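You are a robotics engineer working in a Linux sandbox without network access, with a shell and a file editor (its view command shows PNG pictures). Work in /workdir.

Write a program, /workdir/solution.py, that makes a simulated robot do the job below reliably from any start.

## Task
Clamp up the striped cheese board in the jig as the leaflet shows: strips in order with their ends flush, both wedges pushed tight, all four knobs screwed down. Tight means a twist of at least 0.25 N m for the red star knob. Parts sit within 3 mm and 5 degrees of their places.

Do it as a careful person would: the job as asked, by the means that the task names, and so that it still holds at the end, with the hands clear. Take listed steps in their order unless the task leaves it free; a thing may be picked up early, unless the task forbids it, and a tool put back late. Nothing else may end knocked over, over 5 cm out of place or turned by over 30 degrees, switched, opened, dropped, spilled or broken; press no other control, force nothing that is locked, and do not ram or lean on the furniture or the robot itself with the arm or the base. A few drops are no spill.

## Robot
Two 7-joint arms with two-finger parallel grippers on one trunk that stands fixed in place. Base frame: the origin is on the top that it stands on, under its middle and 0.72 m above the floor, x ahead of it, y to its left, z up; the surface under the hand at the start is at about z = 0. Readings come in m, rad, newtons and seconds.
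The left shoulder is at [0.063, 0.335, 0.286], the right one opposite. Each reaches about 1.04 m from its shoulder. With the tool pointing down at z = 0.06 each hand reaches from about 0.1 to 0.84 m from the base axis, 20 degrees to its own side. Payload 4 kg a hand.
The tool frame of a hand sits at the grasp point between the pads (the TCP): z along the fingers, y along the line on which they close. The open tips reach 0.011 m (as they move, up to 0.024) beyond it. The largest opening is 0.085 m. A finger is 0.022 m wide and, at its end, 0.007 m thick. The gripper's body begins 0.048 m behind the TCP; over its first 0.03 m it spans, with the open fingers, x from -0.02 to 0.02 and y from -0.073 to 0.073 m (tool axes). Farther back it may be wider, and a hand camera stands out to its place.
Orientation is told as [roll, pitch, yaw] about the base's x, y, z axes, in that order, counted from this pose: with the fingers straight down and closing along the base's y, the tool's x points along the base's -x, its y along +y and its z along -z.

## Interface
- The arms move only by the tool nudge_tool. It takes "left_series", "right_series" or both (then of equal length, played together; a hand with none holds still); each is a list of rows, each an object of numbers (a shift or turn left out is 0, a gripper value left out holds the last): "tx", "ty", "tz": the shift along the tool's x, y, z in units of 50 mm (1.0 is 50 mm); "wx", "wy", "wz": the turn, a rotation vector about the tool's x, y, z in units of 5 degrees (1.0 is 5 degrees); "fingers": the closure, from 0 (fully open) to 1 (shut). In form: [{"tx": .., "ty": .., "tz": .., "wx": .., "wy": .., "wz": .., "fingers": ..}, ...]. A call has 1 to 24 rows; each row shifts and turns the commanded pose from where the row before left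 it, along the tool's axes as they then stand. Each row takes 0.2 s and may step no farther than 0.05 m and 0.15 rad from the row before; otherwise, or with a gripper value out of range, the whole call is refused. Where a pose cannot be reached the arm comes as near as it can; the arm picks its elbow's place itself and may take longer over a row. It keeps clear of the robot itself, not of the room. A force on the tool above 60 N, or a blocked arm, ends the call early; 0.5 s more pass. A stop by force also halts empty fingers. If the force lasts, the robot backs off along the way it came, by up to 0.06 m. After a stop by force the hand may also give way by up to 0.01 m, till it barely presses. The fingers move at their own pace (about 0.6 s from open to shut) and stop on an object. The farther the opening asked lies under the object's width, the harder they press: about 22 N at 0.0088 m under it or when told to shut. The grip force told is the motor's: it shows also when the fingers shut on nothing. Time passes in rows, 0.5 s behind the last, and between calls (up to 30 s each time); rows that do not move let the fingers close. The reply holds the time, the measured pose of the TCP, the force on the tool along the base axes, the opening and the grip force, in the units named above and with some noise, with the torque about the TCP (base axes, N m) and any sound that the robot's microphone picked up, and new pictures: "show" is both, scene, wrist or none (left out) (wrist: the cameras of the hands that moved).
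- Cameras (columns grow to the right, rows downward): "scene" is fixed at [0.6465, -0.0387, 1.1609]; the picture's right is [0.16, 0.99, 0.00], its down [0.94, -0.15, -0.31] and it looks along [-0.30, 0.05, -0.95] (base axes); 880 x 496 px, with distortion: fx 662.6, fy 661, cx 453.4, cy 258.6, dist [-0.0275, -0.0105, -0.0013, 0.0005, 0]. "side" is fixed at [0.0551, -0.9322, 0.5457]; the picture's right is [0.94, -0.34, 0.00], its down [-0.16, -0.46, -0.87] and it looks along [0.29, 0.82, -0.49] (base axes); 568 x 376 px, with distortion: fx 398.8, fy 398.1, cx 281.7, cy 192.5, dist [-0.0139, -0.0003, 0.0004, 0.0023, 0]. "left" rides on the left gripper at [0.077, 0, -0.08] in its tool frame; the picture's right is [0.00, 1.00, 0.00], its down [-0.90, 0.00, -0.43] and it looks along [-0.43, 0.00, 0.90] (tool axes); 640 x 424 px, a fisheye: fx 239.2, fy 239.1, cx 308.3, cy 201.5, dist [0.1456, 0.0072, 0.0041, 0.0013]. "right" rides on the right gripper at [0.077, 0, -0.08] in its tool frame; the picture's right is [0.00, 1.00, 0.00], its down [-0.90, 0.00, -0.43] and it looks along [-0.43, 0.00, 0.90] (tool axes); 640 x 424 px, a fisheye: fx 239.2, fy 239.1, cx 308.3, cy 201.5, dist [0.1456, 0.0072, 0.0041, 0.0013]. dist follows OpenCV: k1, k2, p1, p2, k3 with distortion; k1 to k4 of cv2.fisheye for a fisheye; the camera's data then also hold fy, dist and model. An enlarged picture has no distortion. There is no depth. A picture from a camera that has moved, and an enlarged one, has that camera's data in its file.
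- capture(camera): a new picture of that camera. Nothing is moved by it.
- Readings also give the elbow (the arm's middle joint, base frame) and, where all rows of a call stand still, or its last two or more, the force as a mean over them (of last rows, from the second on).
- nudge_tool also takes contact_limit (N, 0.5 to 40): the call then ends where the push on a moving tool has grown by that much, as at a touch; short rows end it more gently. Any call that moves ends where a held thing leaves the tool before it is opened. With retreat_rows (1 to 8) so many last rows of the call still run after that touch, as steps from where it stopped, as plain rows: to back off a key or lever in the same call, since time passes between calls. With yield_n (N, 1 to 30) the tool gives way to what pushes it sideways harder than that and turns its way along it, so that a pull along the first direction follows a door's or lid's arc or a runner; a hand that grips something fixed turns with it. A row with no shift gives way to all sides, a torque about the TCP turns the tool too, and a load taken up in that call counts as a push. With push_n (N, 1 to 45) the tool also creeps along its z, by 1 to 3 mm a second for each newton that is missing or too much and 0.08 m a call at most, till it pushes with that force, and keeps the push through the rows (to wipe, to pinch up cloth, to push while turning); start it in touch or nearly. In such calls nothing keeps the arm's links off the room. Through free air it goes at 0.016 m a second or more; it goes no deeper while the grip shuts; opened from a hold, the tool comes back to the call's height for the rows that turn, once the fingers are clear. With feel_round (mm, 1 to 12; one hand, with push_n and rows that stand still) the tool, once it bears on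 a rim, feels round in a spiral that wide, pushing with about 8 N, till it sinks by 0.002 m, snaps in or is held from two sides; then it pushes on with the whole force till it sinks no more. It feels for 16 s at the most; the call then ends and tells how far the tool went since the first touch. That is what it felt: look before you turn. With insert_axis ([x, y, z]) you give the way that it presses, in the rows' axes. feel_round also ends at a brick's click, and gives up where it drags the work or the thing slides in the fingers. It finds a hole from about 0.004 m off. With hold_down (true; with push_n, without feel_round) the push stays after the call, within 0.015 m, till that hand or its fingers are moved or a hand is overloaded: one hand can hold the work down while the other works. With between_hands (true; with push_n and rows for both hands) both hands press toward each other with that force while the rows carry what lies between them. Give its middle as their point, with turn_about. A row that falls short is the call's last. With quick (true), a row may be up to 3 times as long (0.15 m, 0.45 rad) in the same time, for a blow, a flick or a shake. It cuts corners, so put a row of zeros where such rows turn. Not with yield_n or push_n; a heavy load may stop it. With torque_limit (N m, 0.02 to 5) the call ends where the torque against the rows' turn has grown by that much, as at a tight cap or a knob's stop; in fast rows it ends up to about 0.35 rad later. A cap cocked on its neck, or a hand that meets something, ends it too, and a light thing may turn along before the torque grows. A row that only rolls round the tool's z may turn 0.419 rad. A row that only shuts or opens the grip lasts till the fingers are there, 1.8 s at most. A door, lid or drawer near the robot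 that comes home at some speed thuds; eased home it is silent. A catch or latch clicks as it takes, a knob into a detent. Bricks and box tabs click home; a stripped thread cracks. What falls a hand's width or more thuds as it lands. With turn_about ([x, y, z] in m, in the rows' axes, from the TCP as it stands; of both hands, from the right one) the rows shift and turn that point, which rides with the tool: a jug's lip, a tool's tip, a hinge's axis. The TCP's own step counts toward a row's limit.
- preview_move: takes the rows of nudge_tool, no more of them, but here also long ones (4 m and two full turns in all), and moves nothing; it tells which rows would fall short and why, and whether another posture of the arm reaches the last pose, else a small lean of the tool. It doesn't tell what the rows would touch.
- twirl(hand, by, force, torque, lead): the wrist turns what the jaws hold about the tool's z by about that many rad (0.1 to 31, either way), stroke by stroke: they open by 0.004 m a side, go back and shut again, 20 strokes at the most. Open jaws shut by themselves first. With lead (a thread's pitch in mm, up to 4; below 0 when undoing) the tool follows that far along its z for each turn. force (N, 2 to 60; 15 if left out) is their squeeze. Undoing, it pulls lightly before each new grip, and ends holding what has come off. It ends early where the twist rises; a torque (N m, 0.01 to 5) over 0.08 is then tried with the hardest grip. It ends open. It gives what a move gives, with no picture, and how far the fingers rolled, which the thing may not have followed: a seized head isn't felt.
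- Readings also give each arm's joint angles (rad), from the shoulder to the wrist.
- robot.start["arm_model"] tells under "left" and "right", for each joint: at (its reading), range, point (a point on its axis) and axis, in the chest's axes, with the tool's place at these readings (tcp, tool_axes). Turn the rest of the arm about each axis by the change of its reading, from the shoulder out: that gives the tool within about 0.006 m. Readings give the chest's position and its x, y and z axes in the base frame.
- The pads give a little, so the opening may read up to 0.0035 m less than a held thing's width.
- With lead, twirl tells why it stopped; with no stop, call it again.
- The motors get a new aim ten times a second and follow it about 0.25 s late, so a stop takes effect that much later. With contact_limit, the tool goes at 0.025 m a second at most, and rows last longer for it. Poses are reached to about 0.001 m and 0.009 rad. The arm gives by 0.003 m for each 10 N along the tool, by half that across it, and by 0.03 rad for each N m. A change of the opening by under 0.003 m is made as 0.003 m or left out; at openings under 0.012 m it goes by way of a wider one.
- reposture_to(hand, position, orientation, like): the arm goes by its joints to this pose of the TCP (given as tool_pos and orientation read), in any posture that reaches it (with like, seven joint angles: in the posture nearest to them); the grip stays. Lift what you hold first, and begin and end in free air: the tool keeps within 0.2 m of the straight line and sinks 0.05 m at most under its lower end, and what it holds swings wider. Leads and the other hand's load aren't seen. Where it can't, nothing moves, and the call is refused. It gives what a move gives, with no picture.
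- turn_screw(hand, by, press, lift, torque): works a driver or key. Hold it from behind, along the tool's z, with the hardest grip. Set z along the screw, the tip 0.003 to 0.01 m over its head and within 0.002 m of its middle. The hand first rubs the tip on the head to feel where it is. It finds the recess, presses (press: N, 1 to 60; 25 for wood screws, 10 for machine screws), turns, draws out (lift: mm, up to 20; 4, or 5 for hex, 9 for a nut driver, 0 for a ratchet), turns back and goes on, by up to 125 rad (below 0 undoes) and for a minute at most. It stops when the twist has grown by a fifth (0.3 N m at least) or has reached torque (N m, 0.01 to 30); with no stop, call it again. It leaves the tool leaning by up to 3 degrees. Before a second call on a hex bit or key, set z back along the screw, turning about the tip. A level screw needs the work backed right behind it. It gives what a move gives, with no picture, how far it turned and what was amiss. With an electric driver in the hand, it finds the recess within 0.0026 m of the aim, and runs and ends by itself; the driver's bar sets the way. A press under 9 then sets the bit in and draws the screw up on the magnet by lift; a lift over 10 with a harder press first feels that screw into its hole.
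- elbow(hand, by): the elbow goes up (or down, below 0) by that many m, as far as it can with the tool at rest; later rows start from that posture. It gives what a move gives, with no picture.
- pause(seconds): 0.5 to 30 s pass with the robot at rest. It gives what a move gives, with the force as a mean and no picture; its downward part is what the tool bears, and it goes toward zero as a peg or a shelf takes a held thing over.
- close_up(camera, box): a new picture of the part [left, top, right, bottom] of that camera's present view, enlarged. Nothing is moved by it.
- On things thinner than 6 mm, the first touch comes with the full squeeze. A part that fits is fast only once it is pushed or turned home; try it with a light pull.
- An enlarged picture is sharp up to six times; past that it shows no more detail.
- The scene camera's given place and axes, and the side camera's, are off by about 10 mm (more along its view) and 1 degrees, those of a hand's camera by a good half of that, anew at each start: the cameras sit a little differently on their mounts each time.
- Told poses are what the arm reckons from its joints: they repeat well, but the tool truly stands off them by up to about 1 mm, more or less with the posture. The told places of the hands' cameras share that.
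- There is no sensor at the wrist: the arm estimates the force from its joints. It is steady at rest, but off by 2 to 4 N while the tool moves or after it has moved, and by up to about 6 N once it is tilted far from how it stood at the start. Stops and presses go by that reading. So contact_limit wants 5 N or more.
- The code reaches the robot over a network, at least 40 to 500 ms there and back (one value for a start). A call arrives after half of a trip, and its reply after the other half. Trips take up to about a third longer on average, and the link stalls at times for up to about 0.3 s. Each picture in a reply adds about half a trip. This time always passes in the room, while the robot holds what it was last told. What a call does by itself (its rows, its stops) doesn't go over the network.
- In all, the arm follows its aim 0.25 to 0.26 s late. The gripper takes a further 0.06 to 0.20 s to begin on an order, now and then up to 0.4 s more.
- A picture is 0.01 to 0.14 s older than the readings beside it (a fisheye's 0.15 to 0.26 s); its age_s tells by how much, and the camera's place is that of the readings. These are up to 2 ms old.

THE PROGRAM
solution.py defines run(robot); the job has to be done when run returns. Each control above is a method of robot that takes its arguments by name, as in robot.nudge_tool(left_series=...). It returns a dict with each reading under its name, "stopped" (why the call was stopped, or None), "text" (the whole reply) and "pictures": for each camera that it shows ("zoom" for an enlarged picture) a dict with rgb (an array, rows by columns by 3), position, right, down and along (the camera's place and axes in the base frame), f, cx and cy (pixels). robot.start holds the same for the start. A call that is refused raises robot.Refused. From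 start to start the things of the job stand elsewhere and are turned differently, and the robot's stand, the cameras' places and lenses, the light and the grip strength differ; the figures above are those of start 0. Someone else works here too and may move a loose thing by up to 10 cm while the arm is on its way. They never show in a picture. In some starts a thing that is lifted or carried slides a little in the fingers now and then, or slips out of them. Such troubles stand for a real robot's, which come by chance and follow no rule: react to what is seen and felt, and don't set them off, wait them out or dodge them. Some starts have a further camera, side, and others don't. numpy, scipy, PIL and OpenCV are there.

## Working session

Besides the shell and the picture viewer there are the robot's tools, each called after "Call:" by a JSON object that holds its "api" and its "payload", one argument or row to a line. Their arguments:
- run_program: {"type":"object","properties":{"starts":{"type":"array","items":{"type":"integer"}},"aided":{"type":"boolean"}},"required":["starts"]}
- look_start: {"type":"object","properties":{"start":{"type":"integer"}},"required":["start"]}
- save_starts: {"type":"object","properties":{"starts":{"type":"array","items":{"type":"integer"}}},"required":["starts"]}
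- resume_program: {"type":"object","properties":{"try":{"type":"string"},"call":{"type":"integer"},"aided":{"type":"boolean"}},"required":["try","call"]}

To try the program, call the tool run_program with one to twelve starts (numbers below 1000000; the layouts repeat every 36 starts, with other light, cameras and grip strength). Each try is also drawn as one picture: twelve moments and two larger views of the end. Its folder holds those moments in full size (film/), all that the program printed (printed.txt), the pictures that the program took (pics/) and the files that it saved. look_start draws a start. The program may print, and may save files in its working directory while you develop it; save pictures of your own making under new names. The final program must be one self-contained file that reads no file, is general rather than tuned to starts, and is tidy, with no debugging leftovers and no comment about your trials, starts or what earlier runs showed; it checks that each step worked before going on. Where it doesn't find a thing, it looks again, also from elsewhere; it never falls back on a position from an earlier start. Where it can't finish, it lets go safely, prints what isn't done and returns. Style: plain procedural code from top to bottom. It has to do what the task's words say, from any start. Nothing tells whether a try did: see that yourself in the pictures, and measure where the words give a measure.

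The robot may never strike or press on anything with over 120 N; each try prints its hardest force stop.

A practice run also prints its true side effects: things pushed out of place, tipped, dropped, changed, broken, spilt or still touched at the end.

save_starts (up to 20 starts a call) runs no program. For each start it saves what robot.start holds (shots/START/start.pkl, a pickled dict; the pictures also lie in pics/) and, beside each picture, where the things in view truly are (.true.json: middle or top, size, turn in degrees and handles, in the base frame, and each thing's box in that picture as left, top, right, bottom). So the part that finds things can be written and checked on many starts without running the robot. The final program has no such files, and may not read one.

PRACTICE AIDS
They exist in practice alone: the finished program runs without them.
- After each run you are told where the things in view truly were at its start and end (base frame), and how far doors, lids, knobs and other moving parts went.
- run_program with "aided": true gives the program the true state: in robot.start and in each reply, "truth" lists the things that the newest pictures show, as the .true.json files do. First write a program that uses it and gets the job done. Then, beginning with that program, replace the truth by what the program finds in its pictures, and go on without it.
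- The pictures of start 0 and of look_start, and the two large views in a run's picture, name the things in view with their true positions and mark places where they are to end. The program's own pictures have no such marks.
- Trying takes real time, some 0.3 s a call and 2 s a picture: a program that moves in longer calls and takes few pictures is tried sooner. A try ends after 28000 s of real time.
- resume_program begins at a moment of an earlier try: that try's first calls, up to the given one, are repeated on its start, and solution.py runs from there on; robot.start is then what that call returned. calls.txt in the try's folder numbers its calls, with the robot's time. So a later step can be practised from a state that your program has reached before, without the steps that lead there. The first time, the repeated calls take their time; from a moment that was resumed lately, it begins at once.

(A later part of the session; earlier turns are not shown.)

```bash
cd /workdir; cat src/j_lay.py
```

```text
# ---------------------------------------------------------------- the strips and the bar


def strip_home(index):
    widths = [KINDS[kind][2] for kind in ORDER]
    return np.r_[0, FENCE - sum(widths[:index]) - widths[index] / 2, FLOOR + KINDS[ORDER[index]][3] / 2, 0, 0, 0]


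def record(part, place):
    part.pose = chain(W.jig["left"], place)
    W.laid.append(part)


def seen_in_jig(part, view, spread):
    """Where a view shows a part that has been put in, in the jig's frame; None where it does not show it."""
    jig, seen, finds = jig_in(view), new_part(part.kind, np.zeros(6)), []
    for shift in (0, -0.008, -0.016, -0.024, 0.008, 0.016) if part.kind in ORDER else (0,):
        guess = chain(jig, within(part.pose, W.jig["left"]) + [shift, 0, 0, 0, 0, 0])
        seen.pose, quality, _ = fit([view], halved(part_edges(seen)), guess, spread)
        colour = top_colour(seen, [view])
        finds.append((quality + 0.7 * colour - 0.04 * bool(shift), quality > 0.25 and colour > 0.3, within(seen.pose, jig)))
    merit, good, place = max(finds, key=lambda find: find[0])
    log('seen', part.kind, place * 1000, '%.2f' % merit, good)  # DEV
    return place if good else None


def view_over(x, y):
    """A picture from over a point of the jig, by the hand that gets there most easily."""
    poses = [(hand, for_arm(hand, chain(chain(W.jig[hand], np.r_[x, y, 0.135, yaw, 0, 0]), np.r_[0.055, 0, 0, 0, 0, 0])))
             for hand in OTHER for yaw in (PI / 2, -PI / 2)]
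    for hand, pose in sorted(poses, key=lambda way: strain(*way) + np.abs(way[1] - W.aim[way[0]]) @ [3, 3, 3, 0.1, 0, 0]):
        if travel(hand, pose, opening=0.085):
            return snap(hand)
    raise RuntimeError("the jig is out of reach")


def give_up_on(part):
    """Count a part as loose again."""
    log('GIVE UP ON', part.kind)  # DEV
    drop_from(W.laid, part)
    W.stale = True


def put_strip(kind, home):
    """Set a strip down beside the pack, with its end at the stop where that reaches so far; gives the strip."""
    if kind == "bar":
        goal = home + [0, -0.0105, 0.0045, 0, 0, 0]
    else:
        goal = home + [-0.005 if home[1] > -0.045 else -0.003, -0.018, 0, 0, 0, 0]
    hand, pose, jig = bring(kind, goal, 0.045)
    if hand is None or not set_down(hand, pose, 0.0 if kind == "bar" else 0.006):
        return None
    if home[1] > -0.045 and not slide_held(hand, 0.011 * frame(jig)[:, 0], 5):
        return None
    part = release(hand)
    part.pose = chain(W.jig["left"], np.r_[0, goal[1], home[2:]])
    W.parts.append(part)
    move(hand, raised(W.aim[hand], 0.05))
    return part


def lies_ready(part, kind, home):
    """Whether a loose part is of this kind and stands on the jig's floor where a push brings it home."""
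    off = within(part.pose, W.jig["left"]) - home
    return (part.kind == kind and not part.tilt and -0.02 < off[0] < 0.002 + 0.02 * (kind == "bar") and -0.05 < off[1] < 0.003
            and abs(off[2]) < 0.003 and abs(wrap(off[3], PI)) < 0.15)


def lay_strip(index):
    """Put the next strip into the jig and push it up against the pack."""
    kind, home = ORDER[index], strip_home(index)
    ready = [part for part in strays() if lies_ready(part, kind, home) and not part.pushed]
    part = ready[0] if ready and len(strays()) == 1 else put_strip(kind, home)
    if part is None:
        return
    for _ in range(3):
        now = within(part.pose, W.jig["left"])
        gap = home[1] - now[1] + 0.05 * abs(wrap(now[3], PI))
        tip = np.r_[now[0], home[1] - gap - part.size[1] / 2 - 0.015, FLOOR + 0.003, PI / 2, 0, 0]
        hand, came = push(part, tip, np.array([0, gap + 0.004, 0]), 0.085, 7)
        if came is None:
            part.pushed = True
            return
        part.pose = chain(W.jig["left"], home + [now[0], 0, 0, 0, 0, 0])
        seen = seen_in_jig(part, snap(hand), [0.003, 0.0025, 0.0004, 0.01, 0.002, 0.002])
        if seen is None or came - gap < 0.0012:
            break
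        part.pose = chain(W.jig["left"], seen)
        borne = came - gap < 0.0062 and abs(seen[1] - home[1]) < 0.002 and abs(wrap(seen[3], PI)) < 0.015
        if borne and make_flush(part, home, seen):
            drop_from(W.parts, part)
            record(part, home)
            return
    log('NOT HOME', kind)  # DEV
    W.stale = True


def make_flush(part, home, seen):
    """Push a strip along where its ends stand out; False where they still do."""
    for _ in range(3):
        if seen is None or abs(seen[0]) < 0.0015:
            break
        end = np.sign(seen[0])
        part.pose = chain(W.jig["left"], home + [seen[0], 0, 0, 0, 0, 0])
        tip = np.r_[seen[0] + end * 0.096, home[1] - 0.002, 0.031, 0, 0, 0]
        free = part.kind == "bar"
        hand, came = push(part, tip, np.array([-end * (0.005 + abs(seen[0])), 0, 0]), 0.0, 6, bears=not free)
        if came is None:
            break
        part.pose = chain(W.jig["left"], home)
        seen = seen_in_jig(part, snap(hand), [0.003, 0.001, 0.0004, 0.004, 0.002, 0.002])
    return seen is not None and abs(seen[0]) < 0.0025


# ---------------------------------------------------------------- the wedges


def wedge_place(end, distance, gap=0.0):
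    """A wedge that comes from one end of the jig, with its flank along the bar."""
    bar = strip_home(len(ORDER) - 1)
    return np.r_[end * distance, bar[1] - 0.009 - 0.0082 - gap, FLOOR + 0.016, TAPER if end < 0 else PI - TAPER, 0, 0]


def drive(hand, goal):
    """Push the held wedge along the bar until the hand has truly come to the goal, against the arm's give."""
    heading = np.r_[frame(W.jig[hand])[:, 0], 0, 0, 0]
    going = move(hand, goal, step=0.002, contact_limit=15, settle=1)
    for _ in range(4):
        short = (goal - measured(hand)) @ heading
        log('drive %.1f' % (short * 1000), W.read[hand + '_contact_force'])  # DEV
        if abs(short) < 0.0003 or not going:
            break
        going = move(hand, W.aim[hand] + 0.9 * short * heading, step=0.002, contact_limit=15, settle=1)
    move(hand, W.aim[hand] + 0.6 * ((measured(hand) - W.aim[hand]) @ heading) * heading)


def insert_wedge(end):
    """Set a wedge down behind the bar and push it in between the bar and its peg."""
    hand, pose, jig = bring("wedge", wedge_place(end, 0.055, 0.002), 0.045)
    if hand is None or not set_down(hand, pose):
        return
    pose[2] = measured(hand)[2] + 0.0005
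    move(hand, raised(pose, 0.001), pose + np.r_[frame(jig) @ [-end * 0.02, 0.0005, 0], 0, 0, 0], step=0.004)
    drive(hand, pose + np.r_[frame(jig) @ [-end * (0.055 - WEDGE_IN), 0.0008, 0], 0, 0, 0])
    if holding(hand):
        record(release(hand, 0.008), wedge_place(end, WEDGE_IN))
    move(hand, raised(W.aim[hand], HOVER))


def shift_wedge(part, by):
    """Take hold of a wedge that is in, and move it along the bar."""
    plan = choose([part], None, across=False)
    if plan is None:
        return
    hand, _, hold, opening = plan
    pose = for_arm(hand, chain(chain(W.jig[hand], within(part.pose, W.jig["left"])), hold))
    if travel(hand, raised(pose, HOVER), opening=opening) and move(hand, raised(pose, 0.02)) and touch_down(hand, pose):
        move(hand, opening=0.0)
        along = frame(W.jig[hand])[:, 0]
        drive(hand, W.aim[hand] + np.r_[along * (by + (measured(hand) - W.aim[hand])[:3] @ along), 0, 0, 0])
        move(hand, opening=opening)
    move(hand, raised(W.aim[hand], HOVER))


def pack_places(view, indices):
    """The places of these strips as a view shows them, by their numbers."""
    places = {i: seen_in_jig(W.laid[i], view, [0.003 + 0.002 * (ORDER[i] == "bar"), 0.001, 0.0004, 0.004, 0.002, 0.002]) for i in indices}
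    return {i: place for i, place in places.items() if place is not None}


def tighten_wedges():
    """Look at the wedges and the pack, and put right what is not in its place."""
    wedges = W.laid[12:14]
    for tries in range(12):
        view = view_over(0, -0.085)
        places = [seen_in_jig(part, view, [0.003, 0.001, 0.0005, 0.02, 0.005, 0.005]) for part in wedges]
        for part, place in zip(wedges, places):
            if place is None:
                give_up_on(part)
                return
            part.pose = chain(W.jig["left"], wedge_place(np.sign(place[0]), abs(place[0])))
        errors = [np.copysign(WEDGE_IN, place[0]) - place[0] for place in places]
        worst, slack = np.argmax(np.abs(errors)), 0.001 * (tries > 5)
        if abs(errors[worst]) > 0.0009 + slack:
            shift_wedge(wedges[worst], errors[worst])
            continue
        strips = pack_places(view, range(7, 12))
        if all(abs(place[0]) < 0.0016 + slack for place in strips.values()):
            strips = pack_places(view_over(0, 0.045), range(7))
        if all(abs(place[0]) < 0.0016 + slack for place in strips.values()):
            return
        index = max(strips, key=lambda i: abs(strips[i][0]))
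        make_flush(W.laid[index], strip_home(index), strips[index])
    raise RuntimeError("the pack does not come tight and flush")


# ---------------------------------------------------------------- the cauls and the knobs


def creep_to(hand, pose):
    """Come to a pose more exactly than one move does, each time from the same side; gives what had to be added to the order."""
    extra, error = np.zeros((2, 6))
    for _ in range(4):
        extra += error * [0.5, 0.5, 0, 0.5, 0.5, 0.5]
        detour = pose + extra + [0.003, 0.003, 0.005, 0.025, 0, 0]
        move(hand, detour, detour, pose + extra, settle=1)
        error = pose - measured(hand)
        log('creep', error * 1000)  # DEV
        if np.abs(error[:2]).max() < 0.0005 and abs(error[3]) < 0.0025:
            break
    return extra


def lower_onto(hand, pose, slack):
    """Lower the held part over its studs, and feel for them where it stays higher than the slack; gives how high it stays."""
    touch_down(hand, raised(pose, -0.004))
    log('onto', (measured(hand) - pose) * 1000, W.read[hand + '_contact_force'])  # DEV
    if holding(hand) and measured(hand)[2] > pose[2] + slack:
        move(hand, push_n=8, feel_round=5)
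        W.aim[hand] = measured(hand)
        log('felt', (measured(hand) - pose) * 1000, W.read[hand + '_contact_force'])  # DEV
    return measured(hand)[2] - pose[2]


def take_back(hand):
    """Lift a part that has not gone on, and put it down for a new hold."""
    move(hand, raised(W.aim[hand], 0.03), step=0.004)
    set_aside(hand)


def press_on(part, x, y, top, limit):
    """Come down on a part with the shut fingers; gives how far over the expected top they bear, and less than zero where it is not there."""
    came = push(part, np.r_[x, y, top + 0.044, 0, 0, 0], np.array([0, 0, -0.044]), 0.0, limit)[1]
    return np.inf if came is None else 0.044 - came


def press_caul(part, x):
    """Press on a caul at either end in turn; True once both ends lie on the strips."""
    down = []
    while down[-2:] != [True, True] and len(down) < 6:
        down.append(abs(press_on(part, x, 0.105 * (-1) ** len(down), PACK + 0.024, 18)) < 0.003)
    return down[-2:] == [True, True]


def fit_caul(end):
    """Lower a caul over a pair of studs."""
    home = np.r_[end * STUD_X, 0, PACK + 0.012, PI / 2, 0, 0]
    hand, pose, _ = bring("caul", home, 0.052)
    if hand is None:
        return
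    part = W.held[hand]
    height = lower_onto(hand, pose + creep_to(hand, raised(pose, 0.045)), 0.004)
    if holding(hand) and height > 0.015:
        take_back(hand)
        return
    if holding(hand):
        release(hand, 0.012)
    record(part, home)
    move(hand, raised(W.aim[hand], HOVER), settle=1)
    seen = seen_in_jig(part, snap(hand), [0.001, 0.001, 0.004, 0.004, 0.02, 0.002])
    if (seen is None or height > 0.003 or seen[2] + STUD_Y * abs(seen[4]) > home[2] + 0.0035) and not press_caul(part, home[0]):
        give_up_on(part)


def roll(hand, angle, step, opening, **options):
    """Set the fingers, then turn the hand about its own axis, clockwise seen from above; False where it was stopped."""
    count = int(abs(angle) / step) + 1
    rows = [{"fingers": 1 - opening / 0.085}] + [{"wz": float(np.degrees(angle) / 5 / count)} for _ in range(count)]
    stopped = call("nudge_tool", **{hand + "_series": rows}, **options)["stopped"]
    W.aim[hand] = measured(hand) if stopped else W.aim[hand] - [0, 0, 0, angle, 0, 0]
    if stopped or 0 < angle < 2: log('roll %.2f' % angle, stopped and stopped[:40], within(measured(hand), W.jig[hand]) * 1000, opening_of(hand), W.read[hand + '_contact_force'], W.read[hand + '_ft_torque'][2], W.read[hand + '_joint angles'][2::4])  # DEV
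    return not stopped


def stroke(hand, angle, step):
    """Grip a knob, turn it, let go and turn back; False where the torque ended the stroke."""
    start = W.aim[hand]
    free = roll(hand, angle, step, 0.0, torque_limit=TORQUE)
    roll(hand, W.aim[hand][3] - start[3], step, 0.055)
    if not free:
        move(hand, start)
    return free


def knob_turn(hand, part):
    """How a knob between the open fingers is turned; not a number where the camera does not make it out."""
    view = snap(hand)
    fits = [fit([view], part_edges(part), part.pose + [0, 0, 0, k * LOBE / 4, 0, 0], [0.002, 0.002, 0.002, 0.15, 0.005, 0.005]) for k in range(4)]
    pose, quality, _ = max(fits, key=lambda found: found[1])
    log('knob turn %.3f' % wrap(pose[3], LOBE), (pose - part.pose)[:3] * 1000, np.round([f[1] for f in fits], 2))  # DEV
    return pose[3] if quality > 0.25 else np.nan


def over_knob(hand, place, yaw):
    """The pose of a hand that has a knob between its fingers, at a place in the jig."""
    return np.r_[placed(W.jig[hand], place[:3] + [0, 0, 0.02]), yaw, 0, 0]


def run_down(hand, part):
    """Screw down a knob that lies between the open fingers until it is seen to follow them no more, and feel how high it stands."""
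    home = within(part.pose, W.jig["left"])
    touch_down(hand, over_knob(hand, home, W.aim[hand][3]), 15)
    for _ in range(int((part.height - 0.0005) / (0.4 * PITCH))):
        if not stroke(hand, 2 * LOBE, 0.419):
            break
    angles, still = [knob_turn(hand, part)], False
    while not still and len(angles) < 10:
        stroke(hand, 1.5 * LOBE, 0.12)
        angles.append(knob_turn(hand, part))
        still = len(angles) > 2 and np.all(np.abs(wrap(np.diff(angles[-3:]), LOBE)) < 0.2)
    move(hand, raised(W.aim[hand], HOVER))
    rest(hand)
    part.height = min(press_on(part, home[0], home[1], home[2] + 0.011, 6), THREAD)
    part.tight = still and abs(part.height) < 0.003
    if part.height < -0.004:
        give_up_on(part)


def fit_knob(home):
    """Put a knob on a stud and run it down to the caul."""
    hand, pose, jig = bring("knob", home, 0.03)
    if hand is None:
        return
    part = W.held[hand]
    pose = np.r_[placed(jig, home[:3]) - turn([0, 0, pose[3]]) @ part.grip[:3], pose[3], 0, 0]
    move(hand, raised(pose, 0.021), settle=1)
    if lower_onto(hand, pose, 0.01) > 0.0128:
        take_back(hand)
    if holding(hand):
        W.held[hand] = None
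        record(part, home)
        roll(hand, LOBE, 0.2, 0.0)
        roll(hand, -2 * LOBE, 0.2, 0.055)
        stroke(hand, 2 * LOBE, 0.419)
        part.height = THREAD - 0.6 * PITCH
        run_down(hand, part)


def tighten_knob(part):
    """Try a knob once more with the torque, as its neighbour may have eased it."""
    home = within(part.pose, W.jig["left"])
    poses = [(hand, over_knob(hand, home, bearing(hand, part.pose) - PI + LOBE)) for hand in OTHER]
    part.tight = False
    for hand, pose in sorted(poses, key=lambda way: strain(*way)):
        if travel(hand, raised(pose, HOVER), opening=0.055) and move(hand, raised(pose, 0.03)) and touch_down(hand, pose):
            run_down(hand, part)
            return
        move(hand, np.r_[W.aim[hand][:2], max(W.aim[hand][2], pose[2] + HOVER), W.aim[hand][3:]])
```

```bash
cd /workdir; ps aux | grep -E "python" | head; cat t29.py
```

```text
agent     9653  0.0  0.0   4320  2632 ?        S    22:06   0:00 grep -E python
from lib import *
import lib;lib.log=lambda *a:None
from multiprocessing import Pool
cv2.setNumThreads(1)
def one(run):
    f=sorted(glob.glob(run+'/state_*.pkl'),key=lambda f:int(f.split('_')[-1][:-4]))[-1];vars(W).update(pickle.load(open(f,'rb')))
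    D=[d for d in pickle.load(open(run+'/d.pkl','rb')) if 'view_over' in d['tag']][-2:]
    if len(D)<2: return
    for d in D: d['pic']['rgb']=cv2.imdecode(d['pic']['rgb'],1)
    a,b=mk(D);P={**pack_places(b,range(7)),**pack_places(a,range(7,12))}
    print(run[5:],np.array([P[i][0]*1000 if i in P else np.nan for i in range(12)]).round(1),flush=True)
Pool(2).map(one,sorted(glob.glob('runs/03[89]_*')),1)
```

```bash
cd /workdir; cat src/i_grasp.py
```

```text
# ---------------------------------------------------------------- choosing a hold


def level(part):
    """A part's pose as the closing jaws will set it."""
    return np.r_[part.pose[:5], 0]


def turns(part):
    """The turns about the upright that leave a part the same."""
    count = {"wedge": 1, "knob": 5}.get(part.kind, 2)
    return [np.r_[0, 0, 0, 2 * PI * k / count, 0, 0] for k in range(count)]


def grip_width(part, hold):
    """What the jaws span with this hold."""
    if part.kind == "wedge" and abs(np.sin(hold[3])) > 0.7:
        return part.size[0]
    if part.kind == "knob" and 0 < part.tilt < PI and abs(np.sin(hold[3])) < 0.7:
        return 0.022 if part.tilt == PI / 2 else 0.031
    return 0.0185 if part.kind == "wedge" and not part.tilt else part.size[1]


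def lies_over(part):
    return bool(part.tilt) and part.size[0] < 0.1


def righted(part, hold):
    """How one hand can tip up a short part that lies over: by how much it falls short, how the part then lies, and the hold there."""
    after = new_part(part.kind, part.pose, PI / 2 if part.tilt == PI else 0.0)
    yaws = (PI / 2, -PI / 2) if part.tilt == PI else (hold[3], hold[3] + PI) if part.kind == "wedge" else (hold[3],)
    for short, yaw in product((0.0, 0.1, 0.2), yaws):
        tipped = chain(np.r_[0, 0, 0, 0, 0, after.tilt + short - abs(part.tilt)], chain(np.r_[0, 0, 0, yaw - hold[3], 0, 0], hold))
        if (abs(np.sin(yaw)) > 0.9 and -0.55 < tipped[4] < 1.05 and abs(tipped[5]) < 0.1
                and clearance(raised(tipped, after.size[2] / 2), hand_boxes(grip_width(part, hold)), np.zeros((0, 3))) > 0.002):
            return short, after.tilt, chain(np.r_[0, 0, 0, PI / 2 * (part.tilt == ON_END), 0, 0], tipped)
    return None


def tipping_holds(part):
    """Holds on a short part that lies over, with their costs; the cheap ones allow the hand to tip it up."""
    middle = turn([part.tilt, 0, 0]) @ [0, 0, 0.005] if part.kind == "knob" else np.array([0, 0, -0.001])
    yaws = np.arange(0, 2 * PI - 0.1, PI / 4 if part.tilt == PI else PI / 2)
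    ways = []
    for yaw, pitch, aside in product(yaws, (0, 0.15, -0.15, 0.3, -0.3, 0.45, -0.45, 0.6, 0.75, 0.9), (0, -0.003, 0.003)):
        width = grip_width(part, np.r_[0, 0, 0, yaw])
        room = middle[2] + part.size[2] / 2 - 0.003 - 0.011 * abs(np.sin(pitch)) - aside * np.sin(pitch)
        beyond = min(0.009, room / np.cos(pitch))
        hold = chain(np.r_[middle * [1, abs(np.sin(yaw)), 1], yaw, pitch, 0], np.r_[aside, 0, tip_length(width) - beyond, 0, 0, 0])
        way = righted(part, hold)
        if beyond > -0.003 and (way or not aside):
            ways.append((200 * (0.009 - beyond) + (abs(pitch) + 2 * way[0] if way else 3 + 6 * abs(pitch)), hold))
    return ways


def rolled(hold, angle):
    """The hold with the hand tipped sideways about the middle of its pads."""
    return chain(hold, np.r_[0, -0.02 * np.sin(angle), 0.02 * (np.cos(angle) - 1), 0, 0, angle])


def plain_holds(part):
    """Holds from above, with their costs."""
    offsets = {"knob": [0], "wedge": [0], "caul": [-0.04, -0.055, -0.07, -0.09]}.get(
        part.kind, [0, -0.015, 0.015, -0.03, 0.03, -0.045, 0.045, -0.058, 0.058, -0.07, 0.07])
    yaws = np.arange(0, 2 * PI - 0.1, {"knob": PI / 5, "wedge": PI / 2}.get(part.kind, PI))
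    deepest = min({"knob": 0.0145, "caul": 0.014, "bar": 0.009, "wedge": 0.009}.get(part.kind, 0.0112), part.size[2] - 0.005)
    ways = []
    for offset, yaw, pitch, depth in product(offsets, yaws, (0, 0.15, -0.15, 0.3, -0.3, 0.45, -0.45, 0.6), (deepest, 0.006)):
        spin = np.r_[0, 0, 0, yaw, 0, 0]
        length = tip_length(grip_width(part, spin))
        above = part.size[2] / 2 - depth + length * np.cos(pitch) + 0.011 * abs(np.sin(pitch))
        cost = 25 * abs(offset - offsets[0]) + 0.5 * (offset < -0.02) + 6 * abs(pitch) + 500 * (deepest - depth)
        hold = chain(spin, np.r_[offset + length * np.sin(pitch), 0, above, 0, pitch, 0])
        rolls = (0, 0.1, -0.1, 0.2, -0.2) if depth == deepest and abs(pitch) < 0.2 else (0,)
        ways += [(cost + 25 * abs(angle), rolled(hold, angle)) for angle in rolls]
    return ways


def holds(part):
    """Ways to take a part, the best first: a cost, the hand's pose in the part's frame, and the opening."""
    ways = [(cost + 50 * (0.016 - spare), hold, grip_width(part, hold) + spare)
            for cost, hold in (tipping_holds if lies_over(part) else plain_holds)(part) for spare in (0.016, 0.011, 0.007, 0.004)]
    return sorted(ways, key=lambda way: way[0])


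def room_for(hand, pose, opening, points, margin=0.008):
    """What it costs the hand to come down to a pose and go up again: endless where it cannot."""
    cost = max(strain(hand, pose), strain(hand, raised(pose, HOVER)))
    if cost == np.inf:
        return cost
    tipped = np.abs(pose[4:]).max()
    boxes, points = hand_boxes(opening), near(points, pose, 0.14 + 0.3 * tipped)
    gap = 0.006
    for by in (0, 0.02, 0.045) if tipped > 0.1 else (0,):
        gap = min(gap, clearance(raised(pose, by), boxes, points))
        if gap < 0.0007:
            return np.inf
    if clearance(raised(pose, HOVER), boxes, points) < margin:
        return np.inf
    failures = sum(arm in (hand, None) and np.all(np.abs(wrap(pose - other)) < [0.012, 0.012, 0.02, 0.2, 0.1, 0.1]) for arm, other in W.failed)
    return cost + 1.5e5 * (0.006 - gap) ** 2 + 3 * failures


def landing(hand, part, hold, goal, points):
    """The cost of setting a part down at a goal in the jig with this hold, and the part's best pose there."""
    if (part.kind == "knob" and abs(hold[4]) > 0.08) or grip_width(part, hold) > 0.04:
        return np.inf, None
    ways = []
    for place in (chain(goal, spin) for spin in turns(part)):
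        pose = for_arm(hand, chain(chain(W.jig["left"], place), hold))
        twist = abs(pose[3] + PI - bearing(hand, pose))
        ways.append((room_for(hand, pose, grip_width(part, hold) + 0.004, points) + 0.15 * twist, place))
    return min(ways, key=lambda way: way[0])


def choose(parts, goal, best=np.inf, across=True):
    """The easiest way under a cost, or None, to take one of the parts so that it can go to the goal, if one is given."""
    points, plan, landings = obstacles(), None, {hand: {} for hand in OTHER}
    at_jig = near(points, W.jig["left"], 0.42)
    for part in parts:
        around = near(points, part.pose, 0.42)
        for (cost, hold, opening), hand in product(holds(part), OTHER):
            total = cost + np.linalg.norm(part.pose[:2] - SHOULDER[hand][:2]) + 3 * bool(part.tilt)
            key, known = tuple(hold.round(3)), landings[hand]
            if (not across and abs(np.sin(hold[3])) > 0.7) or total + known.get(key, min([1.5, *known.values()]) if known else 0) >= best - 0.3:
                continue
            total += room_for(hand, for_arm(hand, chain(level(part), hold)), opening, around)
            if total < best and goal is not None:
                if key not in known:
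                    known[key] = landing(hand, part, rolled(hold, -hold[5]), goal, at_jig)[0]
                total += known[key]
            if total < best:
                best, plan = total, (hand, part, hold, opening)
    if plan: log('plan', plan[0], plan[1].kind, plan[1].pose, 'hold', plan[2], plan[3], 'cost %.2f' % best, goal is not None)  # DEV
    return plan


# ---------------------------------------------------------------- taking and letting go


def drop_from(things, part):
    things[:] = [other for other in things if other is not part]


def look_at(part, views):
    """Renew a loose part's pose; False where it is not there."""
    if not views:
        return False
    seen = refine(part.kind, level(part), part.pose[2] - part.size[2] / 2, views, part.tilt)
    log('look', part.kind, (seen.pose - part.pose) * 1000, seen.tilt, '%.2f' % seen.score)  # DEV
    if seen.score < 0.33:
        return False
    if part.kind != "caul" and not part.felt:
        lay(part, seen.tilt)
    part.pose = seen.pose
    part.pose = settled(part)
    if not (part.kind == "knob" and part.tilt):
        part.pose = fit(views, part_edges(part), part.pose, [0.0015, 0.0015, 1e-5, 0.02, 1e-5, 1e-5])[0]
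    log('settled', (part.pose - seen.pose) * 1000, part.pose * 1000)  # DEV
    return True


def as_felt(part, width):
    """What a part is and how it lies, going by its width between the jaws; None where no such part is that wide."""
    ways = [(part.kind, 0.0), (part.kind, PI / 2)] + [(kind, 0.0) for kind in ORDER[:-1] if part.kind in ORDER[:-1]]
    errors = [abs(new_part(kind, part.pose, tilt).size[1] - width - 0.0001) for kind, tilt in ways]
    return ways[np.argmin(errors)] if min(errors) < 0.0016 else None


def holding(hand):
    """Whether the hand still has its part; forgets the part where it has not."""
    part = W.held[hand]
    if part and opening_of(hand) < min(part.size[1], 0.012) - 0.004:
        log('LOST', part.kind, measured(hand))  # DEV
        W.held[hand], W.stale = None, True
    return W.held[hand] is not None


def release(hand, spare=0.005):
    part = W.held[hand]
    part.pose = chain(measured(hand), part.grip)
    move(hand, opening=opening_of(hand) + spare)
    W.held[hand] = None
    return part


def touch_down(hand, pose, limit=6):
    """Lower the hand to a pose, slowly for the last part; False where it met something on the way."""
    return move(hand, pose, step=0.004, contact_limit=limit)


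def pick(hand, part, hold, opening):
    """Look at a part from above, take it and lift it."""
    pose = for_arm(hand, chain(level(part), hold))
    if not travel(hand, raised(pose, HOVER), opening=opening):
        W.failed.append((hand, pose))
        rest(hand)
        return False
    tilt = part.tilt
    if not look_at(part, [snap(hand)]):
        W.failed.append((None, pose))
        W.stale = True
        return False
    planned, pose = pose, wound(chain(level(part), hold), pose[3])
    if part.tilt != tilt or np.abs(pose - planned)[:3].max() > 0.012 or abs(pose[3] - planned[3]) > 0.3:
        return False
    if room_for(hand, pose, opening, obstacles(), 0.003) == np.inf:
        W.failed.append((hand, planned))
        return False
    if not (move(hand, raised(pose, 0.034 if lies_over(part) else 0.022)) and touch_down(hand, pose)):
        log('BLOCKED', measured(hand) - pose)  # DEV
        move(hand, raised(W.aim[hand], HOVER))
        W.failed.append((None, pose))
        return False
    move(hand, opening=0.0)
    width = opening_of(hand)
    log('grip', part.kind, '%.1f' % (width * 1000), 'for %.1f' % (grip_width(part, hold) * 1000), W.read[hand + '_gripper_force'], (measured(hand) - pose) * 1000)  # DEV
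    felt = as_felt(part, width) if part.size[0] > 0.1 else None
    if felt != (part.kind, part.tilt) and (part.size[0] > 0.1 or abs(width - grip_width(part, hold)) > 0.004):
        move(hand, opening=max(opening, width + 0.004))
        move(hand, raised(pose, HOVER))
        if felt:
            part.kind, part.felt = felt[0], True
            lay(part, felt[1])
        else:
            W.stale = True
        return False
    drop_from(W.parts, part)
    W.held[hand], part.grip = part, undo(rolled(hold, -hold[5]))
    move(hand, raised(pose, HOVER), step=0.02)
    return holding(hand)


def slid_along(part, view):
    """How far a long part has slid along its length: where its top face ends, or where a caul's hole does."""
    mark = STUD_Y + 0.0048 if part.kind == "caul" else part.size[0] / 2
    end = -np.sign(frame(part.grip)[0, 0])
    ahead = placed(part.grip, [end * mark, 0, 0])[0]
    if part.kind != "caul" and not -0.112 < ahead < -0.064:
        return 0.0
    steps = np.arange(-0.04 if part.kind == "caul" else -0.024, 0.016, 0.0002)
    line = placed(part.grip, [[[end * (mark + step), aside, part.size[2] / 2] for step in steps] for aside in (-0.002, -0.001, 0, 0.001, 0.002)])
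    tones = sample(view.tones, np.clip(project(view, line), 0, len(view.tones) - 1)).mean(0)
    contrast = np.linalg.norm(tones[6:] - tones[:-6], axis=1)
    if part.kind == "caul":
        odd = np.linalg.norm(tones - np.median(tones[:40], 0), axis=1)
        first = 66 + np.argmax([odd[i - 15:i].mean() - odd[i:i + 25].mean() - odd[i - 70:i - 55].mean() for i in range(70, len(odd) - 15)]) - 3
    else:
        first = np.argmax(contrast > 0.11)
    log('slid', (steps[3 + first + np.argmax(contrast[first:first + 8])] * 1000).round(1), contrast.max(), contrast[:max(first - 5, 1)].max())  # DEV
    return end * steps[3 + first + np.argmax(contrast[first:first + 8])] if contrast.max() > 0.11 else 0.0


def look_in_hand(hand):
    """Measure how the part sits in the fingers; gives the view, or None where the part is not to be made out."""
    part, view, pose = W.held[hand], snap(hand, WIDE), measured(hand)
    own = SimpleNamespace(**vars(view))
    own.place, own.axes, own.known = (view.place - pose[:3]) @ frame(pose), frame(pose).T @ view.axes, (None, None)
    guess, spread = part.grip, [0.003, 0.0015, 0.0006, 0.07 if part.kind == "wedge" else 0.15, 0.01, 0.005]
    if part.size[0] > 0.1:
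        guess, spread = chain(guess, np.r_[slid_along(part, own), 0, 0, 0, 0, 0]), [0.0003, 0.0015, 0.0006, 0.006, 0.008, 0.005]
    pieces = halved(part_edges(part))
    grip, quality, _ = fit([own], pieces, guess, spread)
    loose, better, _ = fit([own], pieces, guess, np.maximum(spread, [0, 0, 0.003, 0, 0.06, 0]))
    log('in hand', part.kind, (grip - part.grip) * 1000, '%.2f' % quality, (loose - part.grip) * 1000, '%.2f' % better)  # DEV
    if max(quality, better) < 0.33:
        return None
    part.grip = grip if quality > better - 0.15 else loose
    return view


def free_spot(hand):
    """A hand pose that puts the held part on bare mat, where the left hand can take it with ease."""
    part, points = W.held[hand], np.r_[obstacles(), W.clutter]
    jig, tall, ways = W.jig["left"], points[points[:, 2] > 0.09], []
    for x, y, yaw in product(np.arange(0.17, 0.58, 0.02), jig[1] + np.arange(-0.46, 0.42, 0.02), np.arange(0, 2 * PI, PI / 4)):
        spot = np.r_[x, y, part.size[2] / 2, yaw, 0, 0]
        pose = for_arm(hand, chain(spot, undo(part.grip)))
        ease = abs(np.linalg.norm(spot[:2] - SHOULDER["left"][:2]) - 0.42)
        ways.append((strain(hand, pose) + 10 * max(0, ease - 0.12) + np.linalg.norm(pose[:2] - W.aim[hand][:2]), spot, pose))
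    for cost, spot, pose in sorted(ways, key=lambda way: way[0]):
        ends = placed(spot, np.array([[-0.5], [0.5]]) * [part.size[0], 0, 0])
        if (cost < np.inf and ends[:, 0].min() > 0.11 and not len(near(tall, spot, 0.09))
                and box_gap(spot, part.size + [0.016, 0.036, 0.2], near(points, spot, 0.2)).min(initial=1) > 0
                and room_for(hand, pose, opening_of(hand) + 0.016, points) < 2):
            return pose
    return None


def set_aside(hand):
    """Put the held part down on the mat."""
    for _ in range(4):
        pose = free_spot(hand) if holding(hand) else None
        if pose is None:
            break
        log('aside', hand, pose)  # DEV
        if travel(hand, raised(pose, HOVER)) and move(hand, raised(pose, 0.025)):
            touch_down(hand, raised(pose, -0.006))
            if holding(hand) and measured(hand)[2] < pose[2] + 0.008:
                W.parts.append(release(hand, 0.01))
                W.parts[-1].pose[4:] = 0
        if holding(hand):
            W.clutter = np.r_[W.clutter, pose[None, :3] * [1, 1, 0]]
        move(hand, np.r_[W.aim[hand][:2], max(W.aim[hand][2], pose[2] + HOVER), W.aim[hand][3:]])
    if holding(hand):
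        raise RuntimeError("there is no free place on the bench")


def hand_over(giver):
    """Pass a part that was taken on its side to the other hand, which takes it upright."""
    taker, part = OTHER[giver], W.held[giver]
    meeting = np.r_[0.4, 0, 0.2, 0, 0, -SIDE[giver] * PI / 4]
    give = min((for_arm(giver, chain(chain(meeting, spin), undo(part.grip))) for spin in turns(part)), key=lambda pose: strain(giver, pose))
    if not (travel(giver, raised(give * [1, 1, 1, 1, 0, 0], 0)) and move(giver, give, settle=1) and look_in_hand(giver)):
        return giver
    middle = chain(measured(giver), part.grip)[:3]
    upright, size = np.r_[middle, 0, 0, SIDE[giver] * PI / 4], part.size[[0, 2, 1]]
    along = give[0] - middle[0]
    offset = along - np.copysign(max(0.055, abs(along)), along)
    take = min((for_arm(taker, chain(upright, np.r_[offset, 0, size[2] / 2 - 0.011 + tip_length(size[1]), yaw, 0, 0])) for yaw in (0, PI)),
               key=lambda pose: strain(taker, pose))
    back = wound(chain(take, np.r_[0, 0, 0.07, 0, 0, 0]), take[3])
    if move(taker, back, opening=size[1] + 0.018) and touch_down(taker, take) and holding(giver):
        move(taker, opening=0.0)
        log('taken', opening_of(taker), W.read[taker + '_contact_force'])  # DEV
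        felt = as_felt(part, opening_of(taker))
        if felt and not felt[1]:
            release(giver, 0.02)
            part.kind, part.felt = felt[0], True
            lay(part, 0.0)
            part.grip = within(upright, take)
            W.held[taker], giver, taker = part, taker, giver
        else:
            move(taker, opening=size[1] + 0.018)
    move(taker, wound(chain(W.aim[taker], np.r_[0, 0, 0.08, 0, 0, 0]), W.aim[taker][3]))
    rest(taker)
    move(giver, W.aim[giver] * [1, 1, 1, 1, 0, 0])
    return giver


# ---------------------------------------------------------------- pushing with the fingertips


def plan_push(part, tip, way, opening, tilt=(0, 0)):
    """The cost, the hand and its first pose for a push along a way from a place of the tips, all in the jig's frame."""
    jig, best = W.jig["left"], (np.inf, None, None)
    everything, others = (near(points, chain(jig, tip), 0.4) for points in (obstacles(), obstacles(part)))
    leans = [(0, 0)] + [(a * np.cos(b), a * np.sin(b)) for a in (0.12, 0.24, 0.36) for b in np.arange(8) * PI / 4]
    for lean, hand, flip in product(leans, OTHER, (0, PI)):
        upright = tip + [0, 0, tip_length(opening) + (0.011 + opening / 2) * np.hypot(*lean), flip, 0, 0]
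        start = leaned(upright, tip[:3], np.add(lean, tilt))
        first, last = (for_arm(hand, chain(jig, start + np.r_[share * way, 0, 0, 0])) for share in (0, 1))
        cost = 12 * np.hypot(*lean) + 0.3 * abs(first[3] - W.aim[hand][3]) + 2 * np.linalg.norm(first[:3] - W.aim[hand][:3])
        if cost < best[0] - 0.5:
            cost += max(room_for(hand, first, opening, everything), room_for(hand, last, opening, others),
                        room_for(hand, (first + last) / 2, opening, others))
            best = min(best, (cost, hand, start), key=lambda plan: plan[0])
    return best


def push(part, tip, way, opening, limit, tilt=(0, 0), bears=True):
    """Push a part along a way, and on until it bears with the limit; gives the hand and how far the tips came."""
    cost, hand, start = plan_push(part, tip, way, opening, tilt)
    log('push', hand, start, 'cost %.2f' % cost)  # DEV
    if hand is None:
        return None, None
    first = for_arm(hand, chain(W.jig[hand], start))
    length = np.linalg.norm(way)
    heading = np.r_[frame(W.jig[hand]) @ way / length, 0, 0, 0]
    came = None
    if travel(hand, raised(first, HOVER), opening=opening) and move(hand, raised(first, 0.028)) and touch_down(hand, first):
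        move(hand, first + (length + bears * (0.003 + GIVE * limit)) * heading, step=0.003, contact_limit=limit)
        came = (measured(hand) - first) @ heading
        log('pushed %.1f of %.1f' % (came * 1000, length * 1000), W.read[hand + '_contact_force'], bool(W.read['stopped']))  # DEV
        move(hand, first + max(came - 0.006, 0) * heading, settle=1)
    else:
        W.failed.append((hand, first))
    move(hand, raised(W.aim[hand], HOVER + 0.02), settle=1)
    return hand, came


def slide_out(part):
    """Slide a part that the fingers cannot get at along its length, to where they can."""
    jig, home, others = W.jig["left"], part.pose, obstacles(part)
    others = others[others[:, 2] > home[2] - part.size[2] / 2 + 0.004]
    for distance, end in product((0.03, 0.05, 0.07, 0.09), (-1, 1)):
        swept = chain(home, np.r_[end * (distance / 2 + 0.005), 0, 0, 0, 0, 0])
        part.pose = chain(home, np.r_[end * distance, 0, 0, 0, 0, 0])
        good = box_gap(swept, part.size + [distance, -0.003, 0.1], others).min() > 0 and choose([part], None, 4 + 3 * bool(part.tilt))
        goal, part.pose = part.pose, home
        if not good:
            continue
        floor = max(0.008, home[2] - part.size[2] / 2 + 0.003)
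        tips = [within(chain(home * [1, 1, 0, 1, 0, 0], np.r_[-end * (part.size[0] / 2 + 0.018), aside, floor, yaw, 0, 0]), jig)
                for aside in (0, -0.003, 0.003, -0.006, 0.006) for yaw in (0, PI / 2)]
        way = (goal[:3] - home[:3]) @ frame(jig) * [1, 1, 0] * (1 + 0.009 / distance)
        cost, tip = min(((plan_push(part, tip, way, 0.0)[0], tip) for tip in tips), key=lambda item: item[0])
        if cost < np.inf:
            if push(part, tip, way, 0.0, 8, bears=False)[1] is None:
                return False
            part.pose = goal
            return True
    return False


def is_stray(part):
    """Whether a part lies in or on the jig."""
    return part.pose[2] > 0.017 and over_jig(part_points(part))


def strays():
    return [part for part in W.parts if is_stray(part)]


def fetch(kind, goal):
    """Try to get a part of this kind into a hand that can put it at the goal; what lies on the jig goes first."""
    parts = strays() or [part for part in W.parts if part.kind == kind]
    upright = [part for part in parts if part.kind == kind and not part.tilt]
    plan = choose(upright, goal, 7) or choose(parts, None, 6)
    if plan is None and any(slide_out(part) for part in parts if not lies_over(part)):
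        return None
    plan = plan or choose(upright, goal) or choose(parts, None)
    if plan is None:
        W.stale = True
    if plan is None or not pick(*plan):
        return None
    hand, part, hold, _ = plan
    if lies_over(part):
        if way := righted(part, hold):
            lay(part, way[1])
            part.grip = undo(way[2])
        set_aside(hand)
        W.stale = True
        return None
    if part.tilt:
        hand = hand_over(hand)
    if (holding(hand) and part.kind == kind and not part.tilt and not strays()
            and landing(hand, part, undo(part.grip), goal, obstacles())[0] < np.inf):
        return hand
    set_aside(hand)
    return None


def bring(kind, goal, height):
    """Try to fetch a part and hold it this high over its goal; gives the hand, its pose for the goal, and the jig as seen there."""
    hand = fetch(kind, goal)
    if hand is None:
        return None, None, None
    part = W.held[hand]
    place = landing(hand, part, undo(part.grip), goal, obstacles())[1]
    pose = for_arm(hand, chain(chain(W.jig[hand], place), undo(part.grip)))
    arrived = travel(hand, raised(pose, height))
    view = look_in_hand(hand) if holding(hand) and arrived else None
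    if view and landing(hand, part, undo(part.grip), goal, obstacles())[0] < np.inf:
        jig = jig_in(view)
        return hand, wound(chain(chain(jig, place), undo(part.grip)), pose[3]), jig
    if holding(hand):
        W.failed.append((hand, pose))
    set_aside(hand)
    return None, None, None


def set_down(hand, pose, beyond=0.006):
    """Lower the held part until it rests at its pose in the jig; False where it is lost or something is in its way."""
    move(hand, raised(pose, 0.02))
    for limit in (6, 12):
        if holding(hand) and measured(hand)[2] > pose[2] + 0.003:
            touch_down(hand, raised(pose, -beyond), limit)
            log('down', (measured(hand) - pose) * 1000, W.read[hand + '_contact_force'])  # DEV
    if holding(hand) and measured(hand)[2] < pose[2] + 0.0045:
        return True
    move(hand, raised(pose, HOVER))
    set_aside(hand)
    W.stale = True
    return False


def slide_held(hand, way, limit):
    """Slide the held part, just off the floor, along a way until it bears, and let it rest there."""
    start = np.r_[W.aim[hand][:2], measured(hand)[2] + 0.002, W.aim[hand][3:]]
    heading = np.r_[way / np.linalg.norm(way), 0, 0, 0]
    move(hand, start)
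    move(hand, start + np.r_[way, 0, 0, 0], step=0.002, contact_limit=limit)
    came = (measured(hand) - start) @ heading
    log('slid %.1f' % (came * 1000), W.read[hand + '_contact_force'], bool(W.read['stopped']))  # DEV
    move(hand, raised(start + came * heading, -0.0012))
    return holding(hand)


def jig_in(view):
    """The jig's pose as one close view shows it, which takes out what is left of the camera's error."""
    known = W.jig[view.hand]
    pose, quality, _ = fit([view], jig_edges(), known, [0.0012, 0.0012, 0.0004, 0.002, 0.0005, 0.0005])
    log('jig in view', (pose - known) * 1000, '%.2f' % quality)  # DEV
    return np.r_[pose[:2], 0, pose[3], 0, 0] if quality > 0.3 else known
```

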